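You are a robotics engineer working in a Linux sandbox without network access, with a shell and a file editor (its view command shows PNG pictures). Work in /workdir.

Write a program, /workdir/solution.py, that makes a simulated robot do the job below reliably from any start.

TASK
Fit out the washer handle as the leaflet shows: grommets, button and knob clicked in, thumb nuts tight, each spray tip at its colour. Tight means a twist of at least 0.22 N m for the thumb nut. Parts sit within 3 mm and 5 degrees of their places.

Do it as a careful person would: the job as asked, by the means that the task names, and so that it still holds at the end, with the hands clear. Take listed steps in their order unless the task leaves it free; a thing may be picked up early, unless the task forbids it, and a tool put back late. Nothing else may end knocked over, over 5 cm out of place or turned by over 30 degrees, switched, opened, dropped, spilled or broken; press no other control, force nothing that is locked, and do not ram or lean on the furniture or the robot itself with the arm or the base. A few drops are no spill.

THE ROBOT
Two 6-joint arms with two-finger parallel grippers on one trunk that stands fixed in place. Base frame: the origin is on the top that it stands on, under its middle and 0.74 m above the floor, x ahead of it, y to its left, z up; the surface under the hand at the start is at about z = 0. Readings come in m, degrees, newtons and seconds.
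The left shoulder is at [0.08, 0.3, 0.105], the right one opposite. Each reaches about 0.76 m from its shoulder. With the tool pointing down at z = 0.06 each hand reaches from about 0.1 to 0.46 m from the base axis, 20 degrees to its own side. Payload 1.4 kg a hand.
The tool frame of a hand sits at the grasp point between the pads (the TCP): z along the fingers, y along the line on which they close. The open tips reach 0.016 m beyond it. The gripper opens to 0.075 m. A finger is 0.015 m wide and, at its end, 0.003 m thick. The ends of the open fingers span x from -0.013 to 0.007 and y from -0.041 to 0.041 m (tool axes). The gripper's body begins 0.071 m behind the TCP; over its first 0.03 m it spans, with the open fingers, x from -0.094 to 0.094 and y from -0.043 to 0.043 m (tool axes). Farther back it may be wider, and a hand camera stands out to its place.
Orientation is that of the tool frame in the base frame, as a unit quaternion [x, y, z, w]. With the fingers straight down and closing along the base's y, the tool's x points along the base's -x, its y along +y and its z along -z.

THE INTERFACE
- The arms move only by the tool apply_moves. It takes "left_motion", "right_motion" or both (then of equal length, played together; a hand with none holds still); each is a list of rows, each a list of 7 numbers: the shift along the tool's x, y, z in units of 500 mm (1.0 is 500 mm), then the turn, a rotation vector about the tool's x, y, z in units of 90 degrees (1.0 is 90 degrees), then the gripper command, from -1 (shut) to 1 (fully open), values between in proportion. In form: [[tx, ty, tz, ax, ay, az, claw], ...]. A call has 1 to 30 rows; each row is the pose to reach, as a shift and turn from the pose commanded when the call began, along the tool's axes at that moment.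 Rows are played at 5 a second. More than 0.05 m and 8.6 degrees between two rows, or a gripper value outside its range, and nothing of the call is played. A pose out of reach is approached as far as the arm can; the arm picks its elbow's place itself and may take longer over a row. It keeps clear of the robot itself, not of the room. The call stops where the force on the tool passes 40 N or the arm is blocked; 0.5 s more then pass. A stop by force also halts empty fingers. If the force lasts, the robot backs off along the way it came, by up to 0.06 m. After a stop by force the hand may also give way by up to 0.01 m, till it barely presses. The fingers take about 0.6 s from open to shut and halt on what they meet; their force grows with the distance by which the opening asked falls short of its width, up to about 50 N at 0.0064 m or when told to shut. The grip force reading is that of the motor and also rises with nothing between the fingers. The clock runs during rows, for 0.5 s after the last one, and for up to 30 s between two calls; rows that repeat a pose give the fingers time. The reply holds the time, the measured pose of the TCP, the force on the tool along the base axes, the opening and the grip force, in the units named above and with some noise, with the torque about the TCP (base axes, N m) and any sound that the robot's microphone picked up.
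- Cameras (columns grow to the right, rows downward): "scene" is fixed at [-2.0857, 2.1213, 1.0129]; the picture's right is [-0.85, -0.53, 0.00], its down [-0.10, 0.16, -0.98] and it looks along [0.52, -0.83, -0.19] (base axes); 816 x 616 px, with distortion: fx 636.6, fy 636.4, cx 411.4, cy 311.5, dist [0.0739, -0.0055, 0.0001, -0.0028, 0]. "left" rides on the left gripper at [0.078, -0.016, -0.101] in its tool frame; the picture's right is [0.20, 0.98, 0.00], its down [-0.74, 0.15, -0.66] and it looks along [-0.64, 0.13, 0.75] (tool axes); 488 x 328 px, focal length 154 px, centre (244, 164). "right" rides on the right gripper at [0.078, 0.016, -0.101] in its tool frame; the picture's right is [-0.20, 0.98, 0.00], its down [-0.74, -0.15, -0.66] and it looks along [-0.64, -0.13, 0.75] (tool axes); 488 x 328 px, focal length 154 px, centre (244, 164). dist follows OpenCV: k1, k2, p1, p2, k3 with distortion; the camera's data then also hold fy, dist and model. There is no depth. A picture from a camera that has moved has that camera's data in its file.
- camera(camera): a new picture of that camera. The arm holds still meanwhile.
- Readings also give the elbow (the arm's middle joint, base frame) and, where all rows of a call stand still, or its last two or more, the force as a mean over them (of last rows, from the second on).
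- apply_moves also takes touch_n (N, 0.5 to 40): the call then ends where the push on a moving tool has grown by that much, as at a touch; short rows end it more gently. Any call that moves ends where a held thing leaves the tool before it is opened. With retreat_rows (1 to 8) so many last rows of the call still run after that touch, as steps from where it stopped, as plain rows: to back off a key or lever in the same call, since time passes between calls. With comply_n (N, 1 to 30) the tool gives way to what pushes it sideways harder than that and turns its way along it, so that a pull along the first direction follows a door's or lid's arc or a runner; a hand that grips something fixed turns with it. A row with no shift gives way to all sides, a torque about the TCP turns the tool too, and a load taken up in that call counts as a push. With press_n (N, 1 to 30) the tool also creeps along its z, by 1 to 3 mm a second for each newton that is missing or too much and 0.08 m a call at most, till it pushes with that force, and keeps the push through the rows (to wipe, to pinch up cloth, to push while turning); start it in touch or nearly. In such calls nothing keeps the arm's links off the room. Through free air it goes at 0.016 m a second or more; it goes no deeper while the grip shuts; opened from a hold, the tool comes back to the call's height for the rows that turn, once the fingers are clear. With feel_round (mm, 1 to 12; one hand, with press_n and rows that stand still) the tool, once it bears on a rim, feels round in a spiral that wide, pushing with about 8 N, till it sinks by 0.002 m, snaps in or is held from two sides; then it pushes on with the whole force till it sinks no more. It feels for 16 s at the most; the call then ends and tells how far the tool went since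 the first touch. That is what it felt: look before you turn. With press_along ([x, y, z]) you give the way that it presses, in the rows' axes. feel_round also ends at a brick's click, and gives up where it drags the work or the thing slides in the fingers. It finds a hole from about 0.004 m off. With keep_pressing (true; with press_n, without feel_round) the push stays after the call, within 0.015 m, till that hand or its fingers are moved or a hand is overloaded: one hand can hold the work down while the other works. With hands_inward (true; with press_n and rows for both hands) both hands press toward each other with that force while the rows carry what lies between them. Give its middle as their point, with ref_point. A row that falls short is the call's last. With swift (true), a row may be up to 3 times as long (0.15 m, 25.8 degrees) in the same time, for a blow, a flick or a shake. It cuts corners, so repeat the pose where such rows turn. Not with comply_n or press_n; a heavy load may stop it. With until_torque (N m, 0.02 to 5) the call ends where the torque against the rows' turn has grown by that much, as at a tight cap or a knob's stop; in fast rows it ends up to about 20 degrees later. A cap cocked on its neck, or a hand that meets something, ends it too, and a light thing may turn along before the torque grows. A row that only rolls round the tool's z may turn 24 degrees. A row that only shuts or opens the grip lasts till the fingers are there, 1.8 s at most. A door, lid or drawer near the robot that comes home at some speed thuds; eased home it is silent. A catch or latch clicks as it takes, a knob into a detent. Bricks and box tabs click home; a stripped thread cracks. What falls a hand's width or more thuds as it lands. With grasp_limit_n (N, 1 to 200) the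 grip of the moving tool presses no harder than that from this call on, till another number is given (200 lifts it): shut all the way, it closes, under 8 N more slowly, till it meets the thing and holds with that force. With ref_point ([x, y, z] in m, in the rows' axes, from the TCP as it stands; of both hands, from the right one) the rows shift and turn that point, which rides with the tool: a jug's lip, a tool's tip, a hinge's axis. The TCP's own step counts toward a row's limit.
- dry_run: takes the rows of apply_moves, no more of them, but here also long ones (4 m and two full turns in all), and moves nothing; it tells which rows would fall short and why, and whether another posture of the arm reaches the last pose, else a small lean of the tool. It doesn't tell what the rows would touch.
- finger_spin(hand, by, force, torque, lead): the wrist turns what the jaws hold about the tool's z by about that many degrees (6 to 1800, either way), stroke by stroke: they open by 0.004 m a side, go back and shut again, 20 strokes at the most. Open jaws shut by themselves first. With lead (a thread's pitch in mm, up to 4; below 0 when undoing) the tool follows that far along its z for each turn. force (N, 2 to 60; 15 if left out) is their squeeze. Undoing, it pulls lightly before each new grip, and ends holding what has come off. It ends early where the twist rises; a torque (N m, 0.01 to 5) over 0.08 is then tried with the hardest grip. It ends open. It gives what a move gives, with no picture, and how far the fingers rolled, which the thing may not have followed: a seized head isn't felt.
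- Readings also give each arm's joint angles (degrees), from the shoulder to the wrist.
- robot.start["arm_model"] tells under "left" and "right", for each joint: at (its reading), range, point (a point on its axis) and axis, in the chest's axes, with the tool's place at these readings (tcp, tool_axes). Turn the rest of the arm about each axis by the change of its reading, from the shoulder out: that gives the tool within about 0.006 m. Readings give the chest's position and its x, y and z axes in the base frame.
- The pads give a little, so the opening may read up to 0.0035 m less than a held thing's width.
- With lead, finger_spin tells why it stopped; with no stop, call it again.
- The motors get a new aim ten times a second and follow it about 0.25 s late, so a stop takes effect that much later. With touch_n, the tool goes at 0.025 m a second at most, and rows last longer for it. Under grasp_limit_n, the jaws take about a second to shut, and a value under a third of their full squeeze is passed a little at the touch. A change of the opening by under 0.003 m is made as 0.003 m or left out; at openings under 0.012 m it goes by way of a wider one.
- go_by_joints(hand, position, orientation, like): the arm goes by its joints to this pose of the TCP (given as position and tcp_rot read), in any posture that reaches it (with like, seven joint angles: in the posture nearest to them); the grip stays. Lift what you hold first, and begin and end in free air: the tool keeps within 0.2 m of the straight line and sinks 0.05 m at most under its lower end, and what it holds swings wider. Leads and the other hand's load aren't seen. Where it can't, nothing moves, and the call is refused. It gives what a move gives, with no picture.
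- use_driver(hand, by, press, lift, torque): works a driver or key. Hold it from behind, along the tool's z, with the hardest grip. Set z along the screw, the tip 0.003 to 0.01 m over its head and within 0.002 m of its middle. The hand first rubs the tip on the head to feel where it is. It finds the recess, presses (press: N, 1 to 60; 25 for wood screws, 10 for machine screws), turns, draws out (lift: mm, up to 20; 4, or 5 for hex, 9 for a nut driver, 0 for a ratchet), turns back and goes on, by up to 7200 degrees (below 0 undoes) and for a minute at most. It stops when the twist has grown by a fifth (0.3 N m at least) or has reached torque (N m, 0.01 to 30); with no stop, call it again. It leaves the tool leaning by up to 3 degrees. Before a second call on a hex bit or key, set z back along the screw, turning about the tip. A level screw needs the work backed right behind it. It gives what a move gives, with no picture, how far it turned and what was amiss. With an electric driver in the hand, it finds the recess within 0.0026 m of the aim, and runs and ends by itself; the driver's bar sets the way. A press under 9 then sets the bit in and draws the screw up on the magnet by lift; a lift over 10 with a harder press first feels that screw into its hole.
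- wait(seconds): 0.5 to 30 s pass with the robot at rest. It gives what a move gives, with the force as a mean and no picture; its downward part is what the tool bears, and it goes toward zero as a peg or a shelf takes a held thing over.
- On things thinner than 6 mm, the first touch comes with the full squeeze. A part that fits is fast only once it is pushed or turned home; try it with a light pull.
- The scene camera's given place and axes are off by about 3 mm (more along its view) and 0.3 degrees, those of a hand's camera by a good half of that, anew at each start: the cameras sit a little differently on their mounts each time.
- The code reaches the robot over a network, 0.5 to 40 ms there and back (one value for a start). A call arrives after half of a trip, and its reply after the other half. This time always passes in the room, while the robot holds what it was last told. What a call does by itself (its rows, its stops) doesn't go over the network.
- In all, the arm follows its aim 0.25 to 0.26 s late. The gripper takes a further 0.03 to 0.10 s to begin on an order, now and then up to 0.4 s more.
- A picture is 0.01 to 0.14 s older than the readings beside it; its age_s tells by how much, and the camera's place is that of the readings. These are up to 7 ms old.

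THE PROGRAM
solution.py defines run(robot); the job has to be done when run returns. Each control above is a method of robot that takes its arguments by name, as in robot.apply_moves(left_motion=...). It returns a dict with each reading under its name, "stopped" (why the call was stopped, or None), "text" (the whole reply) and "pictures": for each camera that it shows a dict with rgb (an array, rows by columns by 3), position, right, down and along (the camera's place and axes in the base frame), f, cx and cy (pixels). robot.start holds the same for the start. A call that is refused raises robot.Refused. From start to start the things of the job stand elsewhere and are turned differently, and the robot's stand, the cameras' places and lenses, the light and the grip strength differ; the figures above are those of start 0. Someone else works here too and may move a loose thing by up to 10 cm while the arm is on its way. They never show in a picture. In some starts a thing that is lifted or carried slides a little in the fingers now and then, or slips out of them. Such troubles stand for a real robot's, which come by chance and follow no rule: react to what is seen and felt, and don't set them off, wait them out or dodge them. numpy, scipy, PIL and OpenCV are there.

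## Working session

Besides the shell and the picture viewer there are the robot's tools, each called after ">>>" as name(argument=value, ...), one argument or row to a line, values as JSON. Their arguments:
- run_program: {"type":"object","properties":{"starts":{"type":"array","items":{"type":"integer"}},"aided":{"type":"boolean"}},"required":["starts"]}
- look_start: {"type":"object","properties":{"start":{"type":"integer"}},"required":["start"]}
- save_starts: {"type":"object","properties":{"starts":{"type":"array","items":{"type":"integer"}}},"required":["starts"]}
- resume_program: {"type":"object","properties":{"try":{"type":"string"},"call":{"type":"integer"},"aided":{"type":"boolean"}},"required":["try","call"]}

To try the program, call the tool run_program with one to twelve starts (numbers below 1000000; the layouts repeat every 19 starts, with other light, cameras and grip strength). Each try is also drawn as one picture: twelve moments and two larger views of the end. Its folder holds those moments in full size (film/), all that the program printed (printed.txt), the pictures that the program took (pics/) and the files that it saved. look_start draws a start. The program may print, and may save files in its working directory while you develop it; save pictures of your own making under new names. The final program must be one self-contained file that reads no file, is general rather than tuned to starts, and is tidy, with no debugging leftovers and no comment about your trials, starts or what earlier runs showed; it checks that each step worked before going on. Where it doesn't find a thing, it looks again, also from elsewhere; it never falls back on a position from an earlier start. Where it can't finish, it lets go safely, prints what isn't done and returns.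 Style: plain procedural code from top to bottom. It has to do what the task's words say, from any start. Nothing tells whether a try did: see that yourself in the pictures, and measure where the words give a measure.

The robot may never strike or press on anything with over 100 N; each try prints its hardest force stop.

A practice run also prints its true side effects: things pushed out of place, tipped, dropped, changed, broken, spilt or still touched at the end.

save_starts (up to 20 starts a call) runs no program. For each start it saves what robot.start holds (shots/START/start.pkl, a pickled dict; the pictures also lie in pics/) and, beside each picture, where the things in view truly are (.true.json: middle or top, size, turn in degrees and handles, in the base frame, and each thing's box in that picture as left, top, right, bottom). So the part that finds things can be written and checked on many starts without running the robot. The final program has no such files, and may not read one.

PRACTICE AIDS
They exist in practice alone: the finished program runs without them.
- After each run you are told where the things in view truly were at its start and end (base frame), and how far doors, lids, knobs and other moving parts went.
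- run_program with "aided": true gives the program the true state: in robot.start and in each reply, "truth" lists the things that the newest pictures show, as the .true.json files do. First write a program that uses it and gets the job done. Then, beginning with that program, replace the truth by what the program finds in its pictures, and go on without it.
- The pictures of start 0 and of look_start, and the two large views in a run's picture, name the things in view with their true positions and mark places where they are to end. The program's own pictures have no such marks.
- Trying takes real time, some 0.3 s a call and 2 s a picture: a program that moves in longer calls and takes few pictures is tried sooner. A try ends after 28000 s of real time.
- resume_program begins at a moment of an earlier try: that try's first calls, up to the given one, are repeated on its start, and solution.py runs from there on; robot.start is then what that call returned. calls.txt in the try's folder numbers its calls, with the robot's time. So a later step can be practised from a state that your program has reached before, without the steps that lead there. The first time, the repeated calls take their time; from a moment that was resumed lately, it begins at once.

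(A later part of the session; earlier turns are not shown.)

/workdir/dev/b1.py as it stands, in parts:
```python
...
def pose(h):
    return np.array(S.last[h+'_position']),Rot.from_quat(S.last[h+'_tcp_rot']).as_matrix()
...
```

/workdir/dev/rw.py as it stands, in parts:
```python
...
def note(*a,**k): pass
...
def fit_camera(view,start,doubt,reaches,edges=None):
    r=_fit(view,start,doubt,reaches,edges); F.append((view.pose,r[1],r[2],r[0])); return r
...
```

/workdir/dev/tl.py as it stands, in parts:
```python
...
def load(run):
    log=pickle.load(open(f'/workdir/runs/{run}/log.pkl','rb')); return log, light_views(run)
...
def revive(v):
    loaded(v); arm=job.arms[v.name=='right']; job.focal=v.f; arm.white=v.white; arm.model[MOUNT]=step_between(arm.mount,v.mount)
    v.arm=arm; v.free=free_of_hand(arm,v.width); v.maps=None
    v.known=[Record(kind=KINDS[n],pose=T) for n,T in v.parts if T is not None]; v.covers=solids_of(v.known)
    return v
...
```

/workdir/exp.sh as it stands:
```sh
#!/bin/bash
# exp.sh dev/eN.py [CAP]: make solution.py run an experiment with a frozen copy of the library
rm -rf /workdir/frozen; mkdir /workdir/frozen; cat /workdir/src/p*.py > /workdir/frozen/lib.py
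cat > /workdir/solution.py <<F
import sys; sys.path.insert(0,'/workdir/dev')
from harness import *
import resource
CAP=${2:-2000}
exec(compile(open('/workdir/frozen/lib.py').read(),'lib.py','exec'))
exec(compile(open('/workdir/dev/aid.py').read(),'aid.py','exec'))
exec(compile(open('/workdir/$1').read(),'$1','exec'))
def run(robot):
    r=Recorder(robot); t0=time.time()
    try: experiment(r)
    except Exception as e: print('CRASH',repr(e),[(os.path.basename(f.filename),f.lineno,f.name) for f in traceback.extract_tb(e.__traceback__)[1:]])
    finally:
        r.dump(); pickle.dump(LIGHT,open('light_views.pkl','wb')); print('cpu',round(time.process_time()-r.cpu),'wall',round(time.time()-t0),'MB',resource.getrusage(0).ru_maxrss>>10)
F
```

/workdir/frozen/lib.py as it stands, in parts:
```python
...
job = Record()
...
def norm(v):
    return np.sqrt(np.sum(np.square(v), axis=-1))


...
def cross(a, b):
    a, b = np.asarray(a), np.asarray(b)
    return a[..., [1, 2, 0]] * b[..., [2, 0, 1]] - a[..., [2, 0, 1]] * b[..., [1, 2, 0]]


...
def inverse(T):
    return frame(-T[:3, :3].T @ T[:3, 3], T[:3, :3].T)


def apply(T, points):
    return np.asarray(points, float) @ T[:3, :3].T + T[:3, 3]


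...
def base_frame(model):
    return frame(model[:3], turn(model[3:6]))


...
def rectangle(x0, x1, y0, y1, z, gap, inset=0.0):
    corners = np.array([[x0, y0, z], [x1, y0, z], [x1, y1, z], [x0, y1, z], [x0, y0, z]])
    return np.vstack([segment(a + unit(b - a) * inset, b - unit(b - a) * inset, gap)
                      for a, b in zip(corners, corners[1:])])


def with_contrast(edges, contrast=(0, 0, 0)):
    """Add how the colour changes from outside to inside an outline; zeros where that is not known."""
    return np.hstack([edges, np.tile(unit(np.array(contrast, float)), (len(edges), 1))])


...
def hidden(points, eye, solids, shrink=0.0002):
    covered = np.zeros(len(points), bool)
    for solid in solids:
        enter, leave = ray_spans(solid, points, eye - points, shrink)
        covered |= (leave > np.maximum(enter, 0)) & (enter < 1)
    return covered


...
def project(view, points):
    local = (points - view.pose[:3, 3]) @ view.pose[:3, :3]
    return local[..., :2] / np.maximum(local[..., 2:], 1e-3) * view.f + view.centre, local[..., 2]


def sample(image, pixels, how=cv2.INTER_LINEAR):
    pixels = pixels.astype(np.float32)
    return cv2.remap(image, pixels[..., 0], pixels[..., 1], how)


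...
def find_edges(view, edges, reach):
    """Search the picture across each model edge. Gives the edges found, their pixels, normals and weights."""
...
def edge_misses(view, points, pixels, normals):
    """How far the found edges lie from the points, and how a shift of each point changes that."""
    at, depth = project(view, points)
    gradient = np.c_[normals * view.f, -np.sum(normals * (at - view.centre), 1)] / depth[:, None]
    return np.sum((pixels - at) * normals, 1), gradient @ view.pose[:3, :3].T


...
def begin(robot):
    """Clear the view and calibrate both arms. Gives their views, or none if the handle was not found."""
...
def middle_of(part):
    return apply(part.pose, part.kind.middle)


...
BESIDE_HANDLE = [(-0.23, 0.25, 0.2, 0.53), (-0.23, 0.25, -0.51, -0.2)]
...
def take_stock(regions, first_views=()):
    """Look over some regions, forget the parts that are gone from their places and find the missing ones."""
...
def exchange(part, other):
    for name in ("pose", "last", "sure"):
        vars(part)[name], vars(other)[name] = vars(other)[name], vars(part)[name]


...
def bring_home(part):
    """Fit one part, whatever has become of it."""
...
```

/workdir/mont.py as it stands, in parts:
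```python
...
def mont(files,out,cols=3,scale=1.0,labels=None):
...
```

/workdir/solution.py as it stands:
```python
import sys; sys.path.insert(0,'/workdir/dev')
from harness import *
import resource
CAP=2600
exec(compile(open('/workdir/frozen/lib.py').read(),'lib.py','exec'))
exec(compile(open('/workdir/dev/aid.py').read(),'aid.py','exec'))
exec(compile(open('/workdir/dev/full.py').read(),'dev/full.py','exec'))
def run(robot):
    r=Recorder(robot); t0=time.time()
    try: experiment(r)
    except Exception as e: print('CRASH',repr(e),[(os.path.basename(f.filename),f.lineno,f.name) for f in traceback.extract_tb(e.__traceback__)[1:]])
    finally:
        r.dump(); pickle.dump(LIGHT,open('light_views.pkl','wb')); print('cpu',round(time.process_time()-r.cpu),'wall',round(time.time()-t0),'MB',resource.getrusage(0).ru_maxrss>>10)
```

```bash
cd /workdir; cat > dev/e20.py <<'E'
def experiment(robot):
    views=begin(robot); take_stock(BESIDE_HANDLE,views)
    part=job.parts[0]; other=min([p for p in job.parts[:5] if p.pose is not None],key=lambda p:norm(middle_of(p)-[-0.154,-0.298,0.007]))
    exchange(part,other); note('at',middle_of(part)*1e3,apply(inverse(base_frame(job.right.model)),middle_of(part))*1e3,end=True)
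    global loose_like
    loose_like=lambda p:[p] if p.pose is not None else []
    global out_of_time
    out_of_time=lambda:job.reply['clock']>420
    bring_home(part); note('==',part.fitted,end=True)
    print(open('notes.txt').read())
E
./exp.sh dev/e20.py
```

```text
(no output)
```

>>> run_program(
  starts=[53,34,15],
  aided=true,
)

```text
start 53: the program ran to its end; ended at 278 s after 183 calls; force stops 0; side effects: none; picture: runs/026_start53/film.png
truly, at the start (base frame, m): washer handle middle [0.339, -0.01, 0.037], turned -90.0 degrees; spray tip middle [0.302, -0.383, 0.029], turned -39.0 degrees; spray tip middle [0.41, -0.35, 0.033], turned -90.0 degrees; spray tip middle [0.392, -0.398, 0.029], turned -144.0 degrees; hose hook middle [0.157, 0.228, 0.028], turned 1.0 degrees; gun holder middle [0.449, 0.282, 0.038], turned 161.0 degrees; tip cleaner middle [0.34, -0.289, 0.033], turned -57.0 degrees; grommet middle [0.291, -0.296, 0.02], turned 106.0 degrees; grommet middle [0.338, -0.248, 0.02], turned 6.0 degrees; grommet middle [0.398, -0.295, 0.02], turned 111.0 degrees; grommet middle [0.468, -0.317, 0.02], turned -127.0 degrees; thumb nut middle [0.2, 0.416, 0.021], turned -30.0 degrees; thumb nut middle [0.328, 0.412, 0.021], turned -42.0 degrees; stop button middle [0.403, 0.407, 0.024], turned -21.0 degrees; soap knob middle [0.486, 0.38, 0.021], turned 148.0 degrees; orange t-shirt middle [0.616, -0.384, 0.046], its own corners (two of the hem, then the upper outer ends) [[0.518, -0.341, 0.002], [0.55, -0.36, 0.001], [0.52, -0.424, 0.03], [0.52, -0.409, 0.004]], the middle of its top edge [0.675, -0.405, 0.079], 12% lying open
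truly, at the end (base frame, m): washer handle middle [0.339, -0.01, 0.037], turned -90.0 degrees; spray tip middle [0.302, -0.383, 0.029], turned -39.0 degrees; spray tip middle [0.41, -0.35, 0.033], turned -90.0 degrees; spray tip middle [0.392, -0.398, 0.029], turned -143.0 degrees; spray tip middle [0.26, -0.35, 0.033], turned -90.0 degrees; hose hook middle [0.157, 0.228, 0.028], turned 1.0 degrees; gun holder middle [0.449, 0.282, 0.038], turned 161.0 degrees; tip cleaner middle [0.34, -0.289, 0.033], turned -57.0 degrees; grommet middle [0.375, 0.09, 0.047], turned -81.0 degrees; grommet middle [0.291, -0.296, 0.02], turned 106.0 degrees; grommet middle [0.338, -0.248, 0.02], turned 6.0 degrees; grommet middle [0.398, -0.295, 0.02], turned 111.0 degrees; grommet middle [0.468, -0.317, 0.02], turned -127.0 degrees; thumb nut middle [0.2, 0.416, 0.021], turned -30.0 degrees; thumb nut middle [0.328, 0.412, 0.021], turned -42.0 degrees; stop button middle [0.403, 0.407, 0.024], turned -21.0 degrees
#70 v25 wide UNFIT 48 0.37 wide wide wide stock 25 missing []
#70 v25 at [-154.3 -298.4 6.9] [164.8 -310.6 9.3]
#85 v29 pick grommet right 8.0 lean0 0.72 [0.5 -0.2 -0.0] e [-0.8 -0.5 0.8] w21.7 grip 0.59 [-0.7 0.7 -0.1] hand 0.66 down 1 0.0 [-176.0 -48.0 0.0] t0 0.3 hand 0.41
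#172 v47 pick grommet left 1.3 lean8 0.82 [0.1 -0.3 0.0] e [-0.8 0.5 -0.6] w23.5 grip 0.84 [0.5 0.5 -0.1] hand 0.62 hand 0.79 hand 0.78 enter [-0.6 0.7 -1.9] t1.1 hand 0.70 hand 0.76 enter [-1.2 0.8 -1.8] t1.4 hand 0.66 hand 0.72 enter [0.0 -0.5 -2.2] t1.3 hand 0.73 OFF 1.6 hand 0.69 hand 0.72 enter [0.1 0.6 -2.1] t1.2 hand 0.69 hand 0.72 enter [-1.8 -0.0 -2.2] t1.7 hand 0.69 hand 0.72 enter [-2.1 1.0 -1.8] t1.5 hand 0.66 hand 0.75 enter [0.6 0.2 -4.9] t1.2 2:0.2
#184 v49 seen1 0.84 [0.1 -0.1 1.4] t1 push 5:2.3 11:-1.4 snap0 16:-2.5
#184 v49 == True

cpu 40 wall 379 MB 472

start 34: the program ran to its end; ended at 357 s after 206 calls; force stops 0; side effects: none; picture: runs/026_start34/film.png
truly, at the start (base frame, m): washer handle middle [0.339, -0.01, 0.037], turned -90.0 degrees; spray tip middle [0.302, -0.383, 0.029], turned -39.0 degrees; spray tip middle [0.41, -0.35, 0.033], turned -90.0 degrees; spray tip middle [0.392, -0.398, 0.029], turned -144.0 degrees; hose hook middle [0.157, 0.228, 0.028], turned 1.0 degrees; gun holder middle [0.449, 0.282, 0.038], turned 161.0 degrees; tip cleaner middle [0.34, -0.289, 0.033], turned -57.0 degrees; grommet middle [0.291, -0.296, 0.02], turned 106.0 degrees; grommet middle [0.338, -0.248, 0.02], turned 6.0 degrees; grommet middle [0.398, -0.295, 0.02], turned 111.0 degrees; grommet middle [0.468, -0.317, 0.02], turned -127.0 degrees; thumb nut middle [0.2, 0.416, 0.021], turned -30.0 degrees; thumb nut middle [0.328, 0.412, 0.021], turned -42.0 degrees; stop button middle [0.403, 0.407, 0.024], turned -21.0 degrees; soap knob middle [0.486, 0.38, 0.021], turned 148.0 degrees; orange t-shirt middle [0.616, -0.384, 0.046], its own corners (two of the hem, then the upper outer ends) [[0.518, -0.341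, 0.002], [0.55, -0.36, 0.001], [0.52, -0.424, 0.03], [0.52, -0.409, 0.004]], the middle of its top edge [0.675, -0.405, 0.079], 12% lying open
truly, at the end (base frame, m): washer handle middle [0.339, -0.01, 0.037], turned -90.0 degrees; spray tip middle [0.302, -0.383, 0.029], turned -39.0 degrees; spray tip middle [0.41, -0.35, 0.033], turned -90.0 degrees; spray tip middle [0.392, -0.398, 0.029], turned -144.0 degrees; spray tip middle [0.26, -0.35, 0.033], turned -90.0 degrees; hose hook middle [0.157, 0.228, 0.028], turned 1.0 degrees; gun holder middle [0.449, 0.282, 0.038], turned 161.0 degrees; tip cleaner middle [0.34, -0.289, 0.033], turned -57.0 degrees; grommet middle [0.375, 0.09, 0.047], turned -91.0 degrees; grommet middle [0.291, -0.296, 0.02], turned 106.0 degrees; grommet middle [0.338, -0.248, 0.02], turned 6.0 degrees; grommet middle [0.398, -0.295, 0.02], turned 111.0 degrees; grommet middle [0.468, -0.317, 0.02], turned -127.0 degrees; thumb nut middle [0.2, 0.416, 0.021], turned -30.0 degrees; thumb nut middle [0.328, 0.412, 0.021], turned -42.0 degrees; stop button middle [0.403, 0.407, 0.024], turned -21.0 degrees
#67 v25 wide wide wide wide UNFIT 0 0.00 wide wide wide wide wide stock 25 missing []
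#67 v25 at [-151.1 -298.6 10.0] [167.2 -309.1 6.3]
#80 v26 wide pick grommet right 5.4 lean16 0.65 [-0.1 1.5 -0.0] e [0.5 2.2 7.2]
#86 v28 examine grommet 0.78 [-153.5 -298.6 7.2] t0
#97 v29 wide pick grommet right 7.8 lean0 0.64 [3.8 0.8 0.0] e [0.1 0.1 4.4]
#102 v31 examine grommet 0.79 [-152.7 -298.1 6.9] t6
#115 v32 wide pick grommet right 9.7 lean3 0.71 [3.1 0.2 0.2] e [-1.0 0.6 2.6]
#122 v34 wide examine grommet 0.72 [-154.7 -298.6 7.3] t0
#145 v38 wide pick grommet right 11.7 lean0 0.68 [4.8 0.6 0.0] e [-1.3 0.5 1.0] w23.7 wide grip 0.74 [-0.1 -0.0 -0.1] hand 0.79 down 1 0.0 [-176.0 -60.0 0.0] t0 0.3 hand 0.62
#195 v46 wide pick grommet left 1.3 lean8 0.73 [5.4 -1.5 0.1] e [-0.9 0.4 0.1] w23.7 wide grip 0.73 [0.1 -0.7 0.0] wide hand 0.72 hand 0.72 [-0.4 -0.1 -1.1] 0 hand 0.79 [-0.2 0.1 -0.9] 0 enter [-1.0 -0.1 0.8] t1.6 hand 0.69 [-0.3 -0.0 -0.9] 0 OFF 1.1 hand 0.68 [-0.3 -0.1 -0.9] 0 hand 0.75 [-0.3 0.0 -0.9] 1 enter [-1.7 0.6 -3.2] t1.5 2:1.0
#207 v48 seen1 0.85 [0.1 -0.0 1.2] t1 push 5:1.9 11:-0.9 snap0 16:-2.5
#207 v48 == True

cpu 65 wall 536 MB 473

start 15: the program ran to its end; ended at 416 s after 214 calls; force stops 0; side effects: none; picture: runs/026_start15/film.png
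truly, at the start (base frame, m): washer handle middle [0.339, -0.01, 0.037], turned -90.0 degrees; spray tip middle [0.302, -0.383, 0.029], turned -39.0 degrees; spray tip middle [0.41, -0.35, 0.033], turned -90.0 degrees; spray tip middle [0.392, -0.398, 0.029], turned -144.0 degrees; hose hook middle [0.157, 0.228, 0.028], turned 1.0 degrees; gun holder middle [0.449, 0.282, 0.038], turned 161.0 degrees; tip cleaner middle [0.34, -0.289, 0.033], turned -57.0 degrees; grommet middle [0.291, -0.296, 0.02], turned 106.0 degrees; grommet middle [0.338, -0.248, 0.02], turned 6.0 degrees; grommet middle [0.398, -0.295, 0.02], turned 111.0 degrees; grommet middle [0.468, -0.317, 0.02], turned -127.0 degrees; thumb nut middle [0.2, 0.416, 0.021], turned -30.0 degrees; thumb nut middle [0.328, 0.412, 0.021], turned -42.0 degrees; stop button middle [0.403, 0.407, 0.024], turned -21.0 degrees; soap knob middle [0.486, 0.38, 0.021], turned 148.0 degrees; orange t-shirt middle [0.616, -0.384, 0.046], its own corners (two of the hem, then the upper outer ends) [[0.518, -0.341, 0.002], [0.55, -0.36, 0.001], [0.52, -0.424, 0.03], [0.52, -0.409, 0.004]], the middle of its top edge [0.675, -0.405, 0.079], 12% lying open
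truly, at the end (base frame, m): washer handle middle [0.339, -0.01, 0.037], turned -90.0 degrees; spray tip middle [0.302, -0.383, 0.029], turned -39.0 degrees; spray tip middle [0.41, -0.35, 0.033], turned -90.0 degrees; spray tip middle [0.392, -0.398, 0.029], turned -144.0 degrees; spray tip middle [0.26, -0.35, 0.033], turned -90.0 degrees; hose hook middle [0.157, 0.228, 0.028], turned 1.0 degrees; gun holder middle [0.449, 0.282, 0.038], turned 161.0 degrees; tip cleaner middle [0.34, -0.289, 0.033], turned -57.0 degrees; grommet middle [0.375, 0.09, 0.047], turned -86.0 degrees; grommet middle [0.291, -0.296, 0.02], turned 106.0 degrees; grommet middle [0.338, -0.248, 0.02], turned 6.0 degrees; grommet middle [0.398, -0.295, 0.02], turned 111.0 degrees; grommet middle [0.468, -0.317, 0.02], turned -127.0 degrees; thumb nut middle [0.2, 0.416, 0.021], turned -30.0 degrees; thumb nut middle [0.328, 0.412, 0.021], turned -42.0 degrees; stop button middle [0.403, 0.407, 0.024], turned -21.0 degrees
#68 v25 wide wide wide stock 25 missing []
#68 v25 at [-151.5 -296.5 8.2] [166.4 -308.3 5.6]
#73 v27 examine grommet 0.78 [-154.4 -298.2 7.0] t0
#85 v28 pick grommet right 8.1 lean0 0.70 [-0.2 -0.3 -0.0] e [-0.6 0.5 3.5]
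#91 v30 examine grommet 0.83 [-154.6 -298.1 7.1] t0
#102 v31 wide pick grommet right 9.8 lean0 0.69 [4.3 0.5 0.1] e [0.3 -0.1 4.9]
#107 v33 examine grommet 0.84 [-155.2 -298.1 7.3] t0
#120 v34 wide pick grommet right 11.7 lean0 0.67 [5.0 0.6 0.0] e [-0.6 -0.1 3.7]
#126 v36 examine grommet 0.79 [-154.6 -298.0 7.1] t1
#141 v37 wide pick grommet right 13.9 lean1 0.68 [4.5 0.2 0.1] e [-1.2 -0.7 2.9]
#147 v39 wide wide examine grommet 0.80 [-152.1 -298.7 5.5] t3
#160 v40 pick grommet right 21.5 lean15 0.68 [-0.9 0.2 0.1] e [0.1 2.8 5.0]
#166 v42 examine grommet 0.81 [-155.2 -298.1 7.4] t0
#182 v46 wide pick grommet right 15.6 lean0 0.75 [5.2 1.4 0.0] e [-0.9 -0.2 1.1] w23.8 wide grip 0.71 [0.0 -0.3 -0.0] hand 0.79 down 1 0.0 [-176.0 12.0 0.0] t0 0.3 hand 0.56
#204 v51 pick grommet left 1.3 lean8 0.82 [0.8 -3.3 0.0] e [-0.3 -0.6 -0.4] w23.4 grip 0.72 [-0.0 0.2 -0.1] hand 0.81 hand 0.85 hand 0.83 enter [-0.6 0.2 -3.7] t1.4 2:-0.0
#215 v53 seen1 0.84 [0.1 -0.0 0.4] t1 push 5:1.2 11:-1.1 snap0 16:-2.9
#215 v53 == True

cpu 81 wall 603 MB 484
```

```bash
cd /workdir/dev; cat rw.py rw2.py ov.py
```

```text
from harness import *
exec(compile(open('/workdir/frozen/lib.py').read(),'lib.py','exec'))
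def note(*a,**k): pass
def out_of_time(): return job.reply['clock']>2600
_fit=fit_camera; F=[]; OUT=[]
def fit_camera(view,start,doubt,reaches,edges=None):
    r=_fit(view,start,doubt,reaches,edges); F.append((view.pose,r[1],r[2],r[0])); return r
_place=place_camera
def place_camera(view):
    F.clear(); expect_camera(view); e=view.pose; w=_place(view); p=apply(inverse(camera_mount(view.arm)),[0,0,0.012])
    OUT.append(dict(k=R.k-1,name=view.arm.name,expected=e,fits=list(F),pose=view.pose,fitted=view.fitted,doubt=view.doubt,board=job.board,tip=p,covers=view.covers,model=view.arm.model.copy(),q=view.q,lag=view.lag,torque=view.torque,width=view.width,call=R.i)); return w
R=Rerun(sys.argv[1])
try: run(R)
except R.End: print('end',R.i)
for o in OUT: o['covers']=[vars(s) for s in o['covers']]
pickle.dump(OUT,open(f'/workdir/runs/{sys.argv[1]}/cams.pkl','wb'))
exec(open('tl.py').read())
O=pickle.load(open(f'/workdir/runs/{sys.argv[1]}/cams.pkl','rb'))
np.set_printoptions(precision=1,floatmode='fixed')
for o in O:
    if len(o['fits'])>1 and o['pose'] is o['fits'][1][0] or len(sys.argv)>2 and int(sys.argv[2])<=o['k']<=int(sys.argv[3]):
        d=lambda T:(apply(T,o['tip'])-apply(o['expected'],o['tip']))*1e3
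        print(o['k'],o['name'][0],apply(o['expected'],o['tip']).round(2)*100,*['| %d %.2f %s'%(h,s,d(T)) for T,h,s,w in o['fits']])
exec(open('tl.py').read())
ims=[];L=[]
for a in sys.argv[1:]:
    run,r=a.split(':'); log,V=load(run)
    for k in map(int,r.split(',')):
        v=V[k]; loaded(v); im=(255*(np.clip(v.image[...,::-1],0,255)/255)**0.65).astype('u1'); im=cv2.resize(im,None,fx=1.25,fy=1.25,interpolation=cv2.INTER_CUBIC)
        if hasattr(v,'pose'):
            E=np.vstack([PANEL_EDGES,BOARD_EDGES]); E=E[~hidden(E[:,:3],v.pose[:3,3],FIXTURE)]; p,d=project(v,E[:,:3]); dots(im,((p[d>0.02]+0.5)*1.25-0.5).round().astype(int))
        ims.append(im[::-1,::-1].copy()); L.append(f'{k} {v.name} {getattr(v,"fitted",None)}')
mont(ims,'/tmp/m.png',2,labels=L)
```

```bash
cd /workdir/dev; python rw.py 026_start15; python rw2.py 026_start15 25 46; python ov.py 026_start15:27,30,33,42
```

```text
DIVERGED 72 camera apply_moves
end 72
17 l [17.0 33.0 13.0] | 30 0.64 [-0.1 -0.3 -0.1] | 41 0.87 [ 1.4 -0.9 -0.3]
19 r [-11.0 -38.0  11.0] | 85 0.42 [-0.3  0.2  0.3] | 149 0.73 [ 3.1  1.2 -5.1]
24 r [-12.0 -23.0  11.0] | 88 0.46 [ 0.4  0.2 -0.6] | 104 0.57 [ 2.3  4.7 -2.7]
25 r [ -5.0 -26.0   6.0] | 107 0.75 [ 0.1 -0.1  0.3]
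```

View /tmp/m.png

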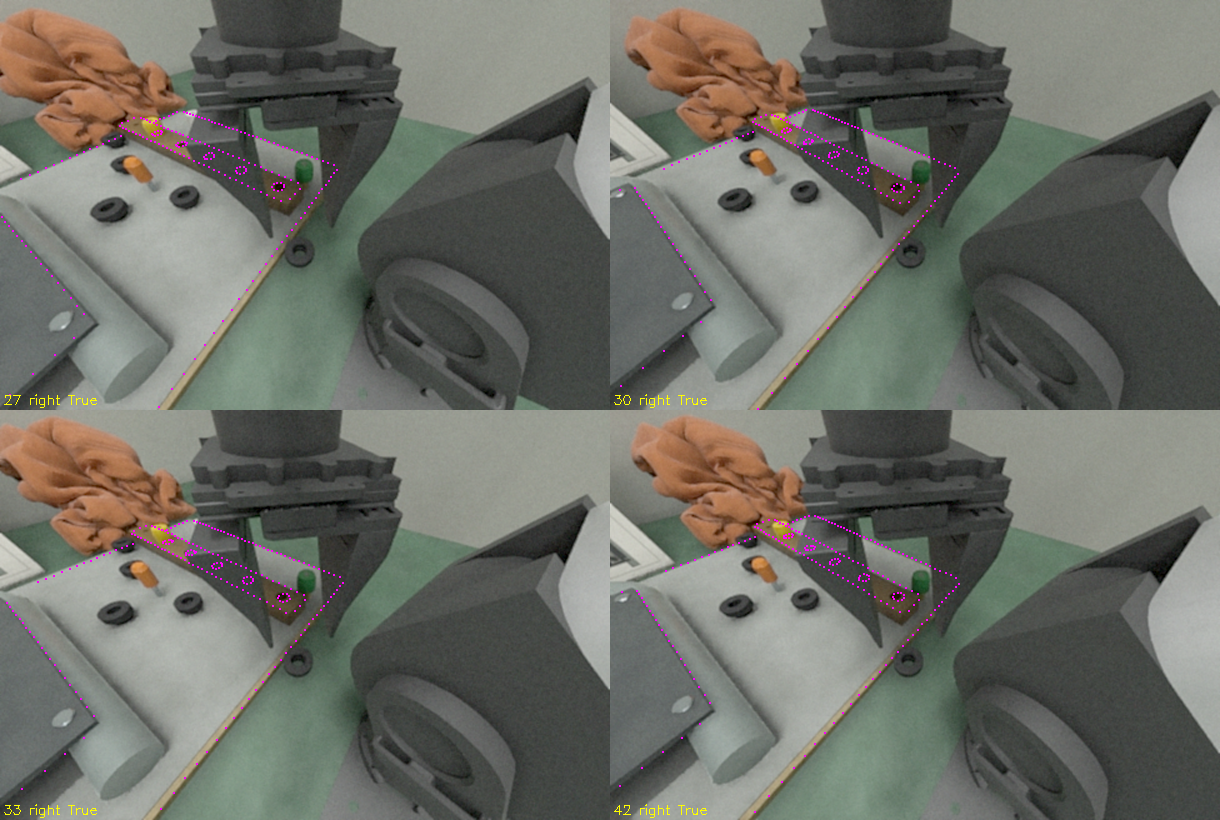

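```bash
cd /workdir/dev; cat > pf.py <<'E'
exec(open('tl.py').read())
np.set_printoptions(precision=0,floatmode='fixed')
ims=[];L=[]
for run in sys.argv[1:]:
    log,V=load(run); best=None
    for v in V[:120]:
        if not getattr(v,'fitted',False): continue
        ys=np.arange(-0.4,0.4,0.002); P=np.c_[ys*0-0.137,ys,ys*0+BOARD_Z]; p,d=project(v,P)
        ok=(d>0.05)&(d<0.16)&(p[:,0]>10)&(p[:,0]<478)&(p[:,1]>5)&(p[:,1]<150)&~hidden(P,v.pose[:3,3],FIXTURE)
        if ok.sum()>30 and (best is None or ok.sum()>best[0]): best=ok.sum(),v,P[ok]
    if not best: continue
    n,v,P=best; revive(v); xs=np.arange(-0.012,0.0061,0.001)
    G=P[:,None]+xs[:,None]*[1,0,0]; prof=np.median(sample(v.image,project(v,G)[0]),0)
    print(run,v.k,'eye',v.pose[:3,3]*1e3); print(prof.T)
    xs=np.arange(-0.02,0.02,0.0002); G=P[len(P)//2]+xs[None,:,None]*[1,0,0]+xs[:,None,None]*[0,1,0]; ims.append(sample(v.image,project(v,G)[0],cv2.INTER_CUBIC).clip(0,255)[...,::-1].astype('u1').copy()); L.append(run[4:])
mont(ims,'/tmp/m.png',6,labels=L)
E
python pf.py 026_start15 026_start34 026_start53 025_start39 025_start41 025_start43 025_start47 025_start49 025_start50 025_start54 025_start55 025_start56
```

```text
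026_start15 31 eye [-185. -215.  117.]
[[ 44.  43.  41.  41.  42.  45.  48.  75. 101. 102.  98.  83.  85. 103. 106. 106. 107. 107. 109.]
 [ 59.  57.  55.  53.  47.  45.  45.  66.  89.  88.  85.  75.  85. 106. 109. 110. 112. 112. 113.]
 [ 46.  45.  43.  41.  32.  28.  26.  42.  60.  57.  57.  55.  75. 100. 102. 103. 105. 104. 106.]]
026_start34 26 eye [-176. -358.  139.]
[[ 50.  50.  49.  48.  46.  44.  43.  39.  58.  94. 104. 101.  94.  83.  95.  96.  96.  96.  95.]
 [ 65.  65.  64.  62.  61.  58.  53.  43.  54.  86.  96.  93.  89.  85. 101. 105. 105. 104. 103.]
 [ 57.  57.  56.  54.  53.  50.  43.  31.  36.  61.  71.  69.  68.  75.  97. 101. 101. 101. 100.]]
026_start53 28 eye [-233. -108.  153.]
[[ 55.  50.  42.  42.  45.  56.  87. 122. 134. 134. 124. 109. 117. 131. 135. 134. 135. 135. 135.]
 [ 66.  56.  42.  38.  38.  46.  73. 104. 113. 113. 106.  97. 111. 129. 133. 133. 134. 133. 134.]
 [ 51.  41.  27.  21.  19.  23.  45.  70.  76.  77.  75.  74.  96. 118. 124. 124. 124. 123. 124.]]
025_start39 114 eye [-110.   85.  168.]
[[ 72.  72.  71.  70.  69.  68.  67.  66.  66.  82. 139. 144. 141. 138. 140. 143. 144. 144. 144.]
 [ 92.  91.  90.  88.  86.  85.  83.  81.  80.  82. 120. 122. 121. 126. 137. 140. 142. 142. 142.]
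 [ 66.  65.  65.  64.  63.  62.  60.  60.  58.  53.  77.  75.  78.  99. 118. 123. 124. 124. 124.]]
025_start41 73 eye [-119. -322.  123.]
[[ 81.  80.  79.  78.  76.  75.  74.  74.  86. 138. 161. 159. 155. 149. 148. 149. 148. 148. 147.]
 [103. 102. 100.  98.  96.  94.  93.  92.  93. 127. 141. 140. 143. 148. 151. 150. 150. 151. 151.]
 [ 82.  81.  80.  78.  77.  76.  75.  72.  68.  89.  97.  98. 113. 133. 140. 140. 140. 140. 140.]]
025_start43 91 eye [-137.  129.  189.]
[[ 72.  71.  71.  69.  69.  68.  68.  71. 101. 137. 138. 136. 137. 141. 140. 143. 144. 144. 144.]
 [ 99.  97.  96.  95.  93.  91.  89.  86. 101. 125. 125. 127. 139. 150. 152. 155. 156. 156. 156.]
 [ 83.  82.  82.  80.  79.  78.  76.  70.  75.  89.  91.  96. 123. 143. 148. 150. 152. 151. 150.]]
025_start47 98 eye [-222. -259.  108.]
[[ 41.  46.  51.  52.  53.  54.  59.  98. 121. 115. 110. 101.  73.  97. 113. 116. 117. 116. 116.]
 [ 47.  44.  46.  47.  48.  49.  51.  86. 104. 100.  96.  90.  69.  99. 117. 120. 121. 121. 121.]
 [ 35.  28.  27.  28.  29.  29.  28.  54.  69.  65.  63.  63.  54.  89. 110. 112. 113. 111. 113.]]
025_start49 105 eye [-131.  127.  186.]
[[ 84.  82.  82.  81.  79.  77.  77.  80. 110. 151. 154. 154. 156. 158. 157. 160. 160. 160. 160.]
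 [107. 106. 104. 103. 100.  98.  97.  93. 107. 133. 132. 135. 149. 159. 161. 164. 163. 162. 162.]
 [ 86.  86.  84.  83.  81.  80.  79.  73.  77.  92.  90.  99. 125. 146. 151. 153. 153. 152. 152.]]
025_start50 79 eye [-154. -318.  201.]
[[  0.   0.   0.   0.   0.   0.   0.   0.   0. 139. 186. 182. 178. 165. 167. 169. 172. 173. 172.]
 [  0.   0.   0.   0.   0.   0.   0.   0.   0. 125. 164. 161. 160. 157. 168. 173. 177. 176. 176.]
 [  0.   0.   0.   0.   0.   0.   0.   0.   0.  84. 118. 116. 124. 135. 159. 166. 170. 170. 169.]]
025_start54 99 eye [-152.  146.  211.]
[[ 42.  69.  69.  69.  69.  70.  70.  78. 128. 144. 142. 139. 143. 148. 150. 153. 153. 153. 153.]
 [ 50.  88.  90.  90.  89.  90.  88.  84. 117. 129. 127. 126. 139. 152. 155. 158. 158. 158. 158.]
 [ 42.  70.  71.  70.  70.  71.  68.  58.  79.  89.  89.  97. 116. 138. 142. 145. 144. 144. 144.]]
025_start55 99 eye [-133.  128.  188.]
[[ 87.  86.  85.  84.  83.  81.  81.  86. 118. 159. 162. 159. 160. 163. 163. 165. 165. 164. 165.]
 [114. 112. 111. 109. 107. 105. 104. 100. 115. 144. 143. 145. 156. 169. 170. 172. 172. 171. 172.]
 [ 94.  92.  92.  90.  89.  88.  87.  80.  84. 101. 101. 110. 135. 159. 164. 165. 164. 164. 164.]]
025_start56 118 eye [-135.  131.  186.]
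[[ 94.  93.  92.  90.  88.  87.  87.  97. 128. 159. 168. 166. 166. 168. 169. 169. 168. 167. 167.]
 [121. 119. 117. 114. 112. 110. 107. 107. 123. 142. 148. 152. 160. 170. 173. 173. 173. 172. 171.]
 [ 91.  90.  89.  87.  86.  84.  80.  76.  83.  95.  98. 108. 130. 148. 153. 155. 154. 153. 153.]]
```

View /tmp/m.png

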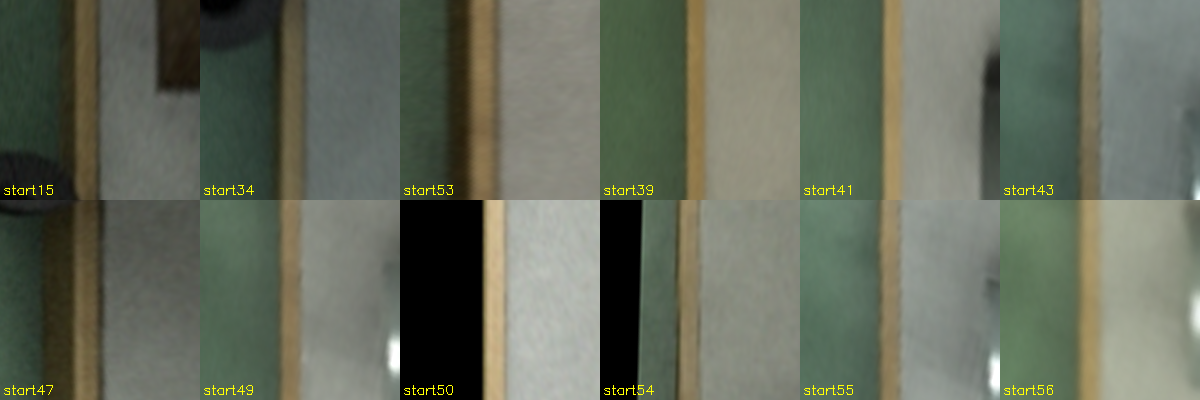

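```bash
cd /workdir/dev; cat > pf2.py <<'E'
exec(open('tl.py').read())
np.set_printoptions(precision=2,floatmode='fixed')
lines={}
for n,(r,c,z) in dict(mat=((-0.137,0.177,-0.427,0.427),(-0.5,0.25,1),BOARD_Z+0.0005),out=((-0.141,0.181,-0.431,0.431),(1,0.3,-0.5),BOARD_Z)).items():
    E=with_contrast(rectangle(*r,z,0.004,0.004),c)
    for side,m in dict(right=E[:,3]>.5,far=E[:,4]>.5,left=E[:,3]<-.5,near=E[:,4]<-.5).items(): lines[n+' '+side]=E[m]
E=with_contrast(rectangle(-0.125,0.165,-0.355,-0.325,RACK_Z,0.004,0.002))
for side,m in dict(right=E[:,3]>.5,far=E[:,4]>.5,left=E[:,3]<-.5,near=E[:,4]<-.5).items(): lines['rack '+side]=E[m]
R={k:[] for k in lines}
for run in sys.argv[1:]:
    log,V=load(run); r={k:[] for k in lines}
    for v in V[:140]:
        if not getattr(v,'fitted',False) or norm(v.pose[:2,3])>0.36: continue
        revive(v); v.covers=v.covers+FIXTURE
        H,hits,share=fit_camera(v,v.pose,np.diag(np.r_[[0.001]*3,[0.25*DEG]*3]**2),(3,2,1.5),PANEL_EDGES)
        if hits>130 and share>0.7:
            for k,E in lines.items():
                E=E[(norm(E[:,:3]-v.pose[:3,3])<0.33)&~hidden(E[:,:3],v.pose[:3,3],v.covers)]
                if len(E)<10: continue
                keep,pix,nor,w=find_edges(v,E,3)
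                if (w>0).sum()<8: continue
                miss,g=edge_misses(v,E[keep,:3],pix,nor); inward=cross(UP,E[keep,3:6]); d=miss/np.sum(g*inward,1)
                r[k].append((np.median(d[w>0])*1e3,np.mean(w>0),np.mean(np.abs(miss-np.median(miss))[w>0]<0.6),w[w>0].mean()))
        del v.image
    print(run[4:],' | '.join('%s %.1f'%(k[0]+k.split()[1][0],np.median(np.array(x)[:,0])) for k,x in r.items() if x))
    for k in r: R[k]+=r[k]
for k,x in R.items():
    if x: x=np.array(x); print(k,len(x),np.percentile(x[:,0],[10,50,90]),np.median(x[:,1:],0))
E
time python pf2.py 025_start39 025_start41 025_start43 025_start47 025_start49 025_start50 025_start54 025_start55 025_start56 025_start53
```

```text
start39 mf 0.1 | mn 0.9 | of 3.1 | on 3.0 | rr 0.3 | rl -0.3
start41 mr 1.3 | mf 0.4 | ml 2.9 | mn 1.1 | or 3.0 | of 3.3 | ol 5.6 | on 1.7 | rr 0.1 | rl -0.2
start43 mf 0.7 | ml 1.4 | mn 1.0 | of 3.7 | ol 4.2 | on 1.5 | rr 0.0 | rl -0.1
start47 mf 0.7 | mn 1.2 | of 3.3 | on 2.1 | rr -0.5 | rl 0.2
start49 mf 0.6 | ml 1.1 | mn 1.3 | of 3.3 | ol 3.7 | on 1.8 | rr 0.2 | rl -0.2
start50 mf 0.6 | mn 1.2 | of 2.6 | on 2.1 | rl -0.1
start54 mf 0.7 | mn 0.9 | of 3.6 | on 1.7 | rr 0.1 | rl -0.1
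start55 mr 2.6 | mf 0.8 | ml 1.9 | mn 1.0 | or 5.9 | of 3.8 | ol 4.4 | on 2.2 | rr 0.0 | rl -0.1
start56 mf 0.8 | ml 3.1 | mn 0.3 | of 3.2 | on 2.2 | rr 0.2 | rl -0.1
start53 mf 0.4 | mn 0.8 | of 2.9 | on 2.1 | rr -0.5 | rl 0.0
mat right 4 [1.22 1.34 2.26] [1.00 0.79 0.73]
mat far 124 [-0.09  0.58  1.09] [1.00 1.00 1.00]
mat left 5 [1.22 1.91 2.99] [0.76 0.73 0.72]
mat near 105 [-0.26  1.06  1.58] [1.00 0.95 0.89]
out right 4 [2.98 3.45 5.27] [0.84 0.81 0.97]
out far 120 [1.92 3.35 3.99] [1.00 1.00 1.00]
out left 4 [3.83 4.29 5.22] [0.53 0.72 0.99]
out near 93 [0.94 1.96 3.34] [1.00 0.90 1.00]
rack right 38 [-0.14  0.06  0.75] [1.00 0.96 0.99]
rack left 44 [-0.64 -0.11  0.18] [1.00 1.00 1.00]
real	0m23.863s
user	0m23.427s
sys	0m0.342s
```

```bash
cd /workdir/dev; python - <<'E'
s=open('pf2.py').read()
s=s.replace("w[w>0].mean()))","w[w>0].mean(),np.median((v.pose[:3,3]-E[keep,:3])@inward[0]/(v.pose[2,3]-E[keep,2]))))")
s+='''
import matplotlib
''' if 0 else '''
for k,x in R.items():
    if len(x)>20:
        x=np.array(x); print(k)
        for a,b in zip([-3,-1,-.6,-.3,0,.3,.6,1,1.5,2],[-1,-.6,-.3,0,.3,.6,1,1.5,2,4]):
            m=(x[:,4]>=a)&(x[:,4]<b)
            if m.sum()>1: print('   slope %.1f n%d'%(x[m,4].mean(),m.sum()),np.percentile(x[m,0],[25,50,75]))
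'''
open('pf2.py','w').write(s)
E
time python pf2.py 025_start39 025_start41 025_start43 025_start47 025_start49 025_start50 025_start54 025_start55 025_start56 025_start53 | tail -48
```

```text
start56 mf 0.8 | ml 3.1 | mn 0.3 | of 3.2 | on 2.2 | rr 0.2 | rl -0.1
start53 mf 0.4 | mn 0.8 | of 2.9 | on 2.1 | rr -0.5 | rl 0.0
mat right 4 [1.22 1.34 2.26] [1.00 0.79 0.73 1.06]
mat far 124 [-0.09  0.58  1.09] [1.00 1.00 1.00 1.35]
mat left 5 [1.22 1.91 2.99] [0.76 0.73 0.72 0.83]
mat near 105 [-0.26  1.06  1.58] [1.00 0.95 0.89 0.36]
out right 4 [2.98 3.45 5.27] [0.84 0.81 0.97 1.08]
out far 120 [1.92 3.35 3.99] [1.00 1.00 1.00 1.35]
out left 4 [3.83 4.29 5.22] [0.53 0.72 0.99 0.86]
out near 93 [0.94 1.96 3.34] [1.00 0.90 1.00 0.35]
rack right 38 [-0.14  0.06  0.75] [1.00 0.96 0.99 1.23]
rack left 44 [-0.64 -0.11  0.18] [ 1.00  1.00  1.00 -1.05]
mat far
   slope 0.3 n6 [1.14 1.34 1.43]
   slope 0.4 n3 [0.93 0.95 1.06]
   slope 0.9 n6 [0.09 0.21 0.52]
   slope 1.3 n79 [0.14 0.42 0.68]
   slope 1.7 n26 [0.56 0.68 1.00]
   slope 2.0 n4 [0.75 0.82 0.90]
mat near
   slope -0.4 n5 [-0.40  0.41  0.44]
   slope -0.1 n6 [0.32 0.42 0.63]
   slope 0.2 n35 [0.93 1.05 1.46]
   slope 0.5 n29 [1.16 1.27 1.45]
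   slope 0.8 n21 [0.06 0.51 1.44]
   slope 1.1 n8 [0.81 0.87 0.92]
out far
   slope 0.4 n11 [1.37 1.50 1.85]
   slope 0.8 n4 [1.63 2.09 2.57]
   slope 1.3 n79 [2.97 3.32 3.62]
   slope 1.7 n20 [3.51 3.69 3.88]
   slope 2.0 n6 [3.70 3.98 4.21]
out near
   slope -0.4 n5 [-0.78 -0.60  0.07]
   slope -0.1 n6 [0.31 0.83 1.12]
   slope 0.2 n31 [1.15 1.48 1.78]
   slope 0.5 n24 [1.87 2.09 2.36]
   slope 0.8 n18 [2.70 2.87 2.98]
   slope 1.2 n8 [3.50 3.64 3.73]
rack right
   slope 0.5 n3 [0.10 0.14 0.63]
   slope 0.9 n4 [0.10 0.43 0.89]
   slope 1.3 n26 [-0.00  0.08  0.24]
   slope 1.8 n4 [-0.55 -0.27 -0.06]
rack left
   slope -1.3 n28 [-0.14 -0.08  0.10]
   slope -0.9 n12 [-0.71 -0.32 -0.11]
   slope -0.3 n3 [-0.84 -0.23 -0.18]
real	0m24.747s
user	0m24.604s
sys	0m0.202s
```

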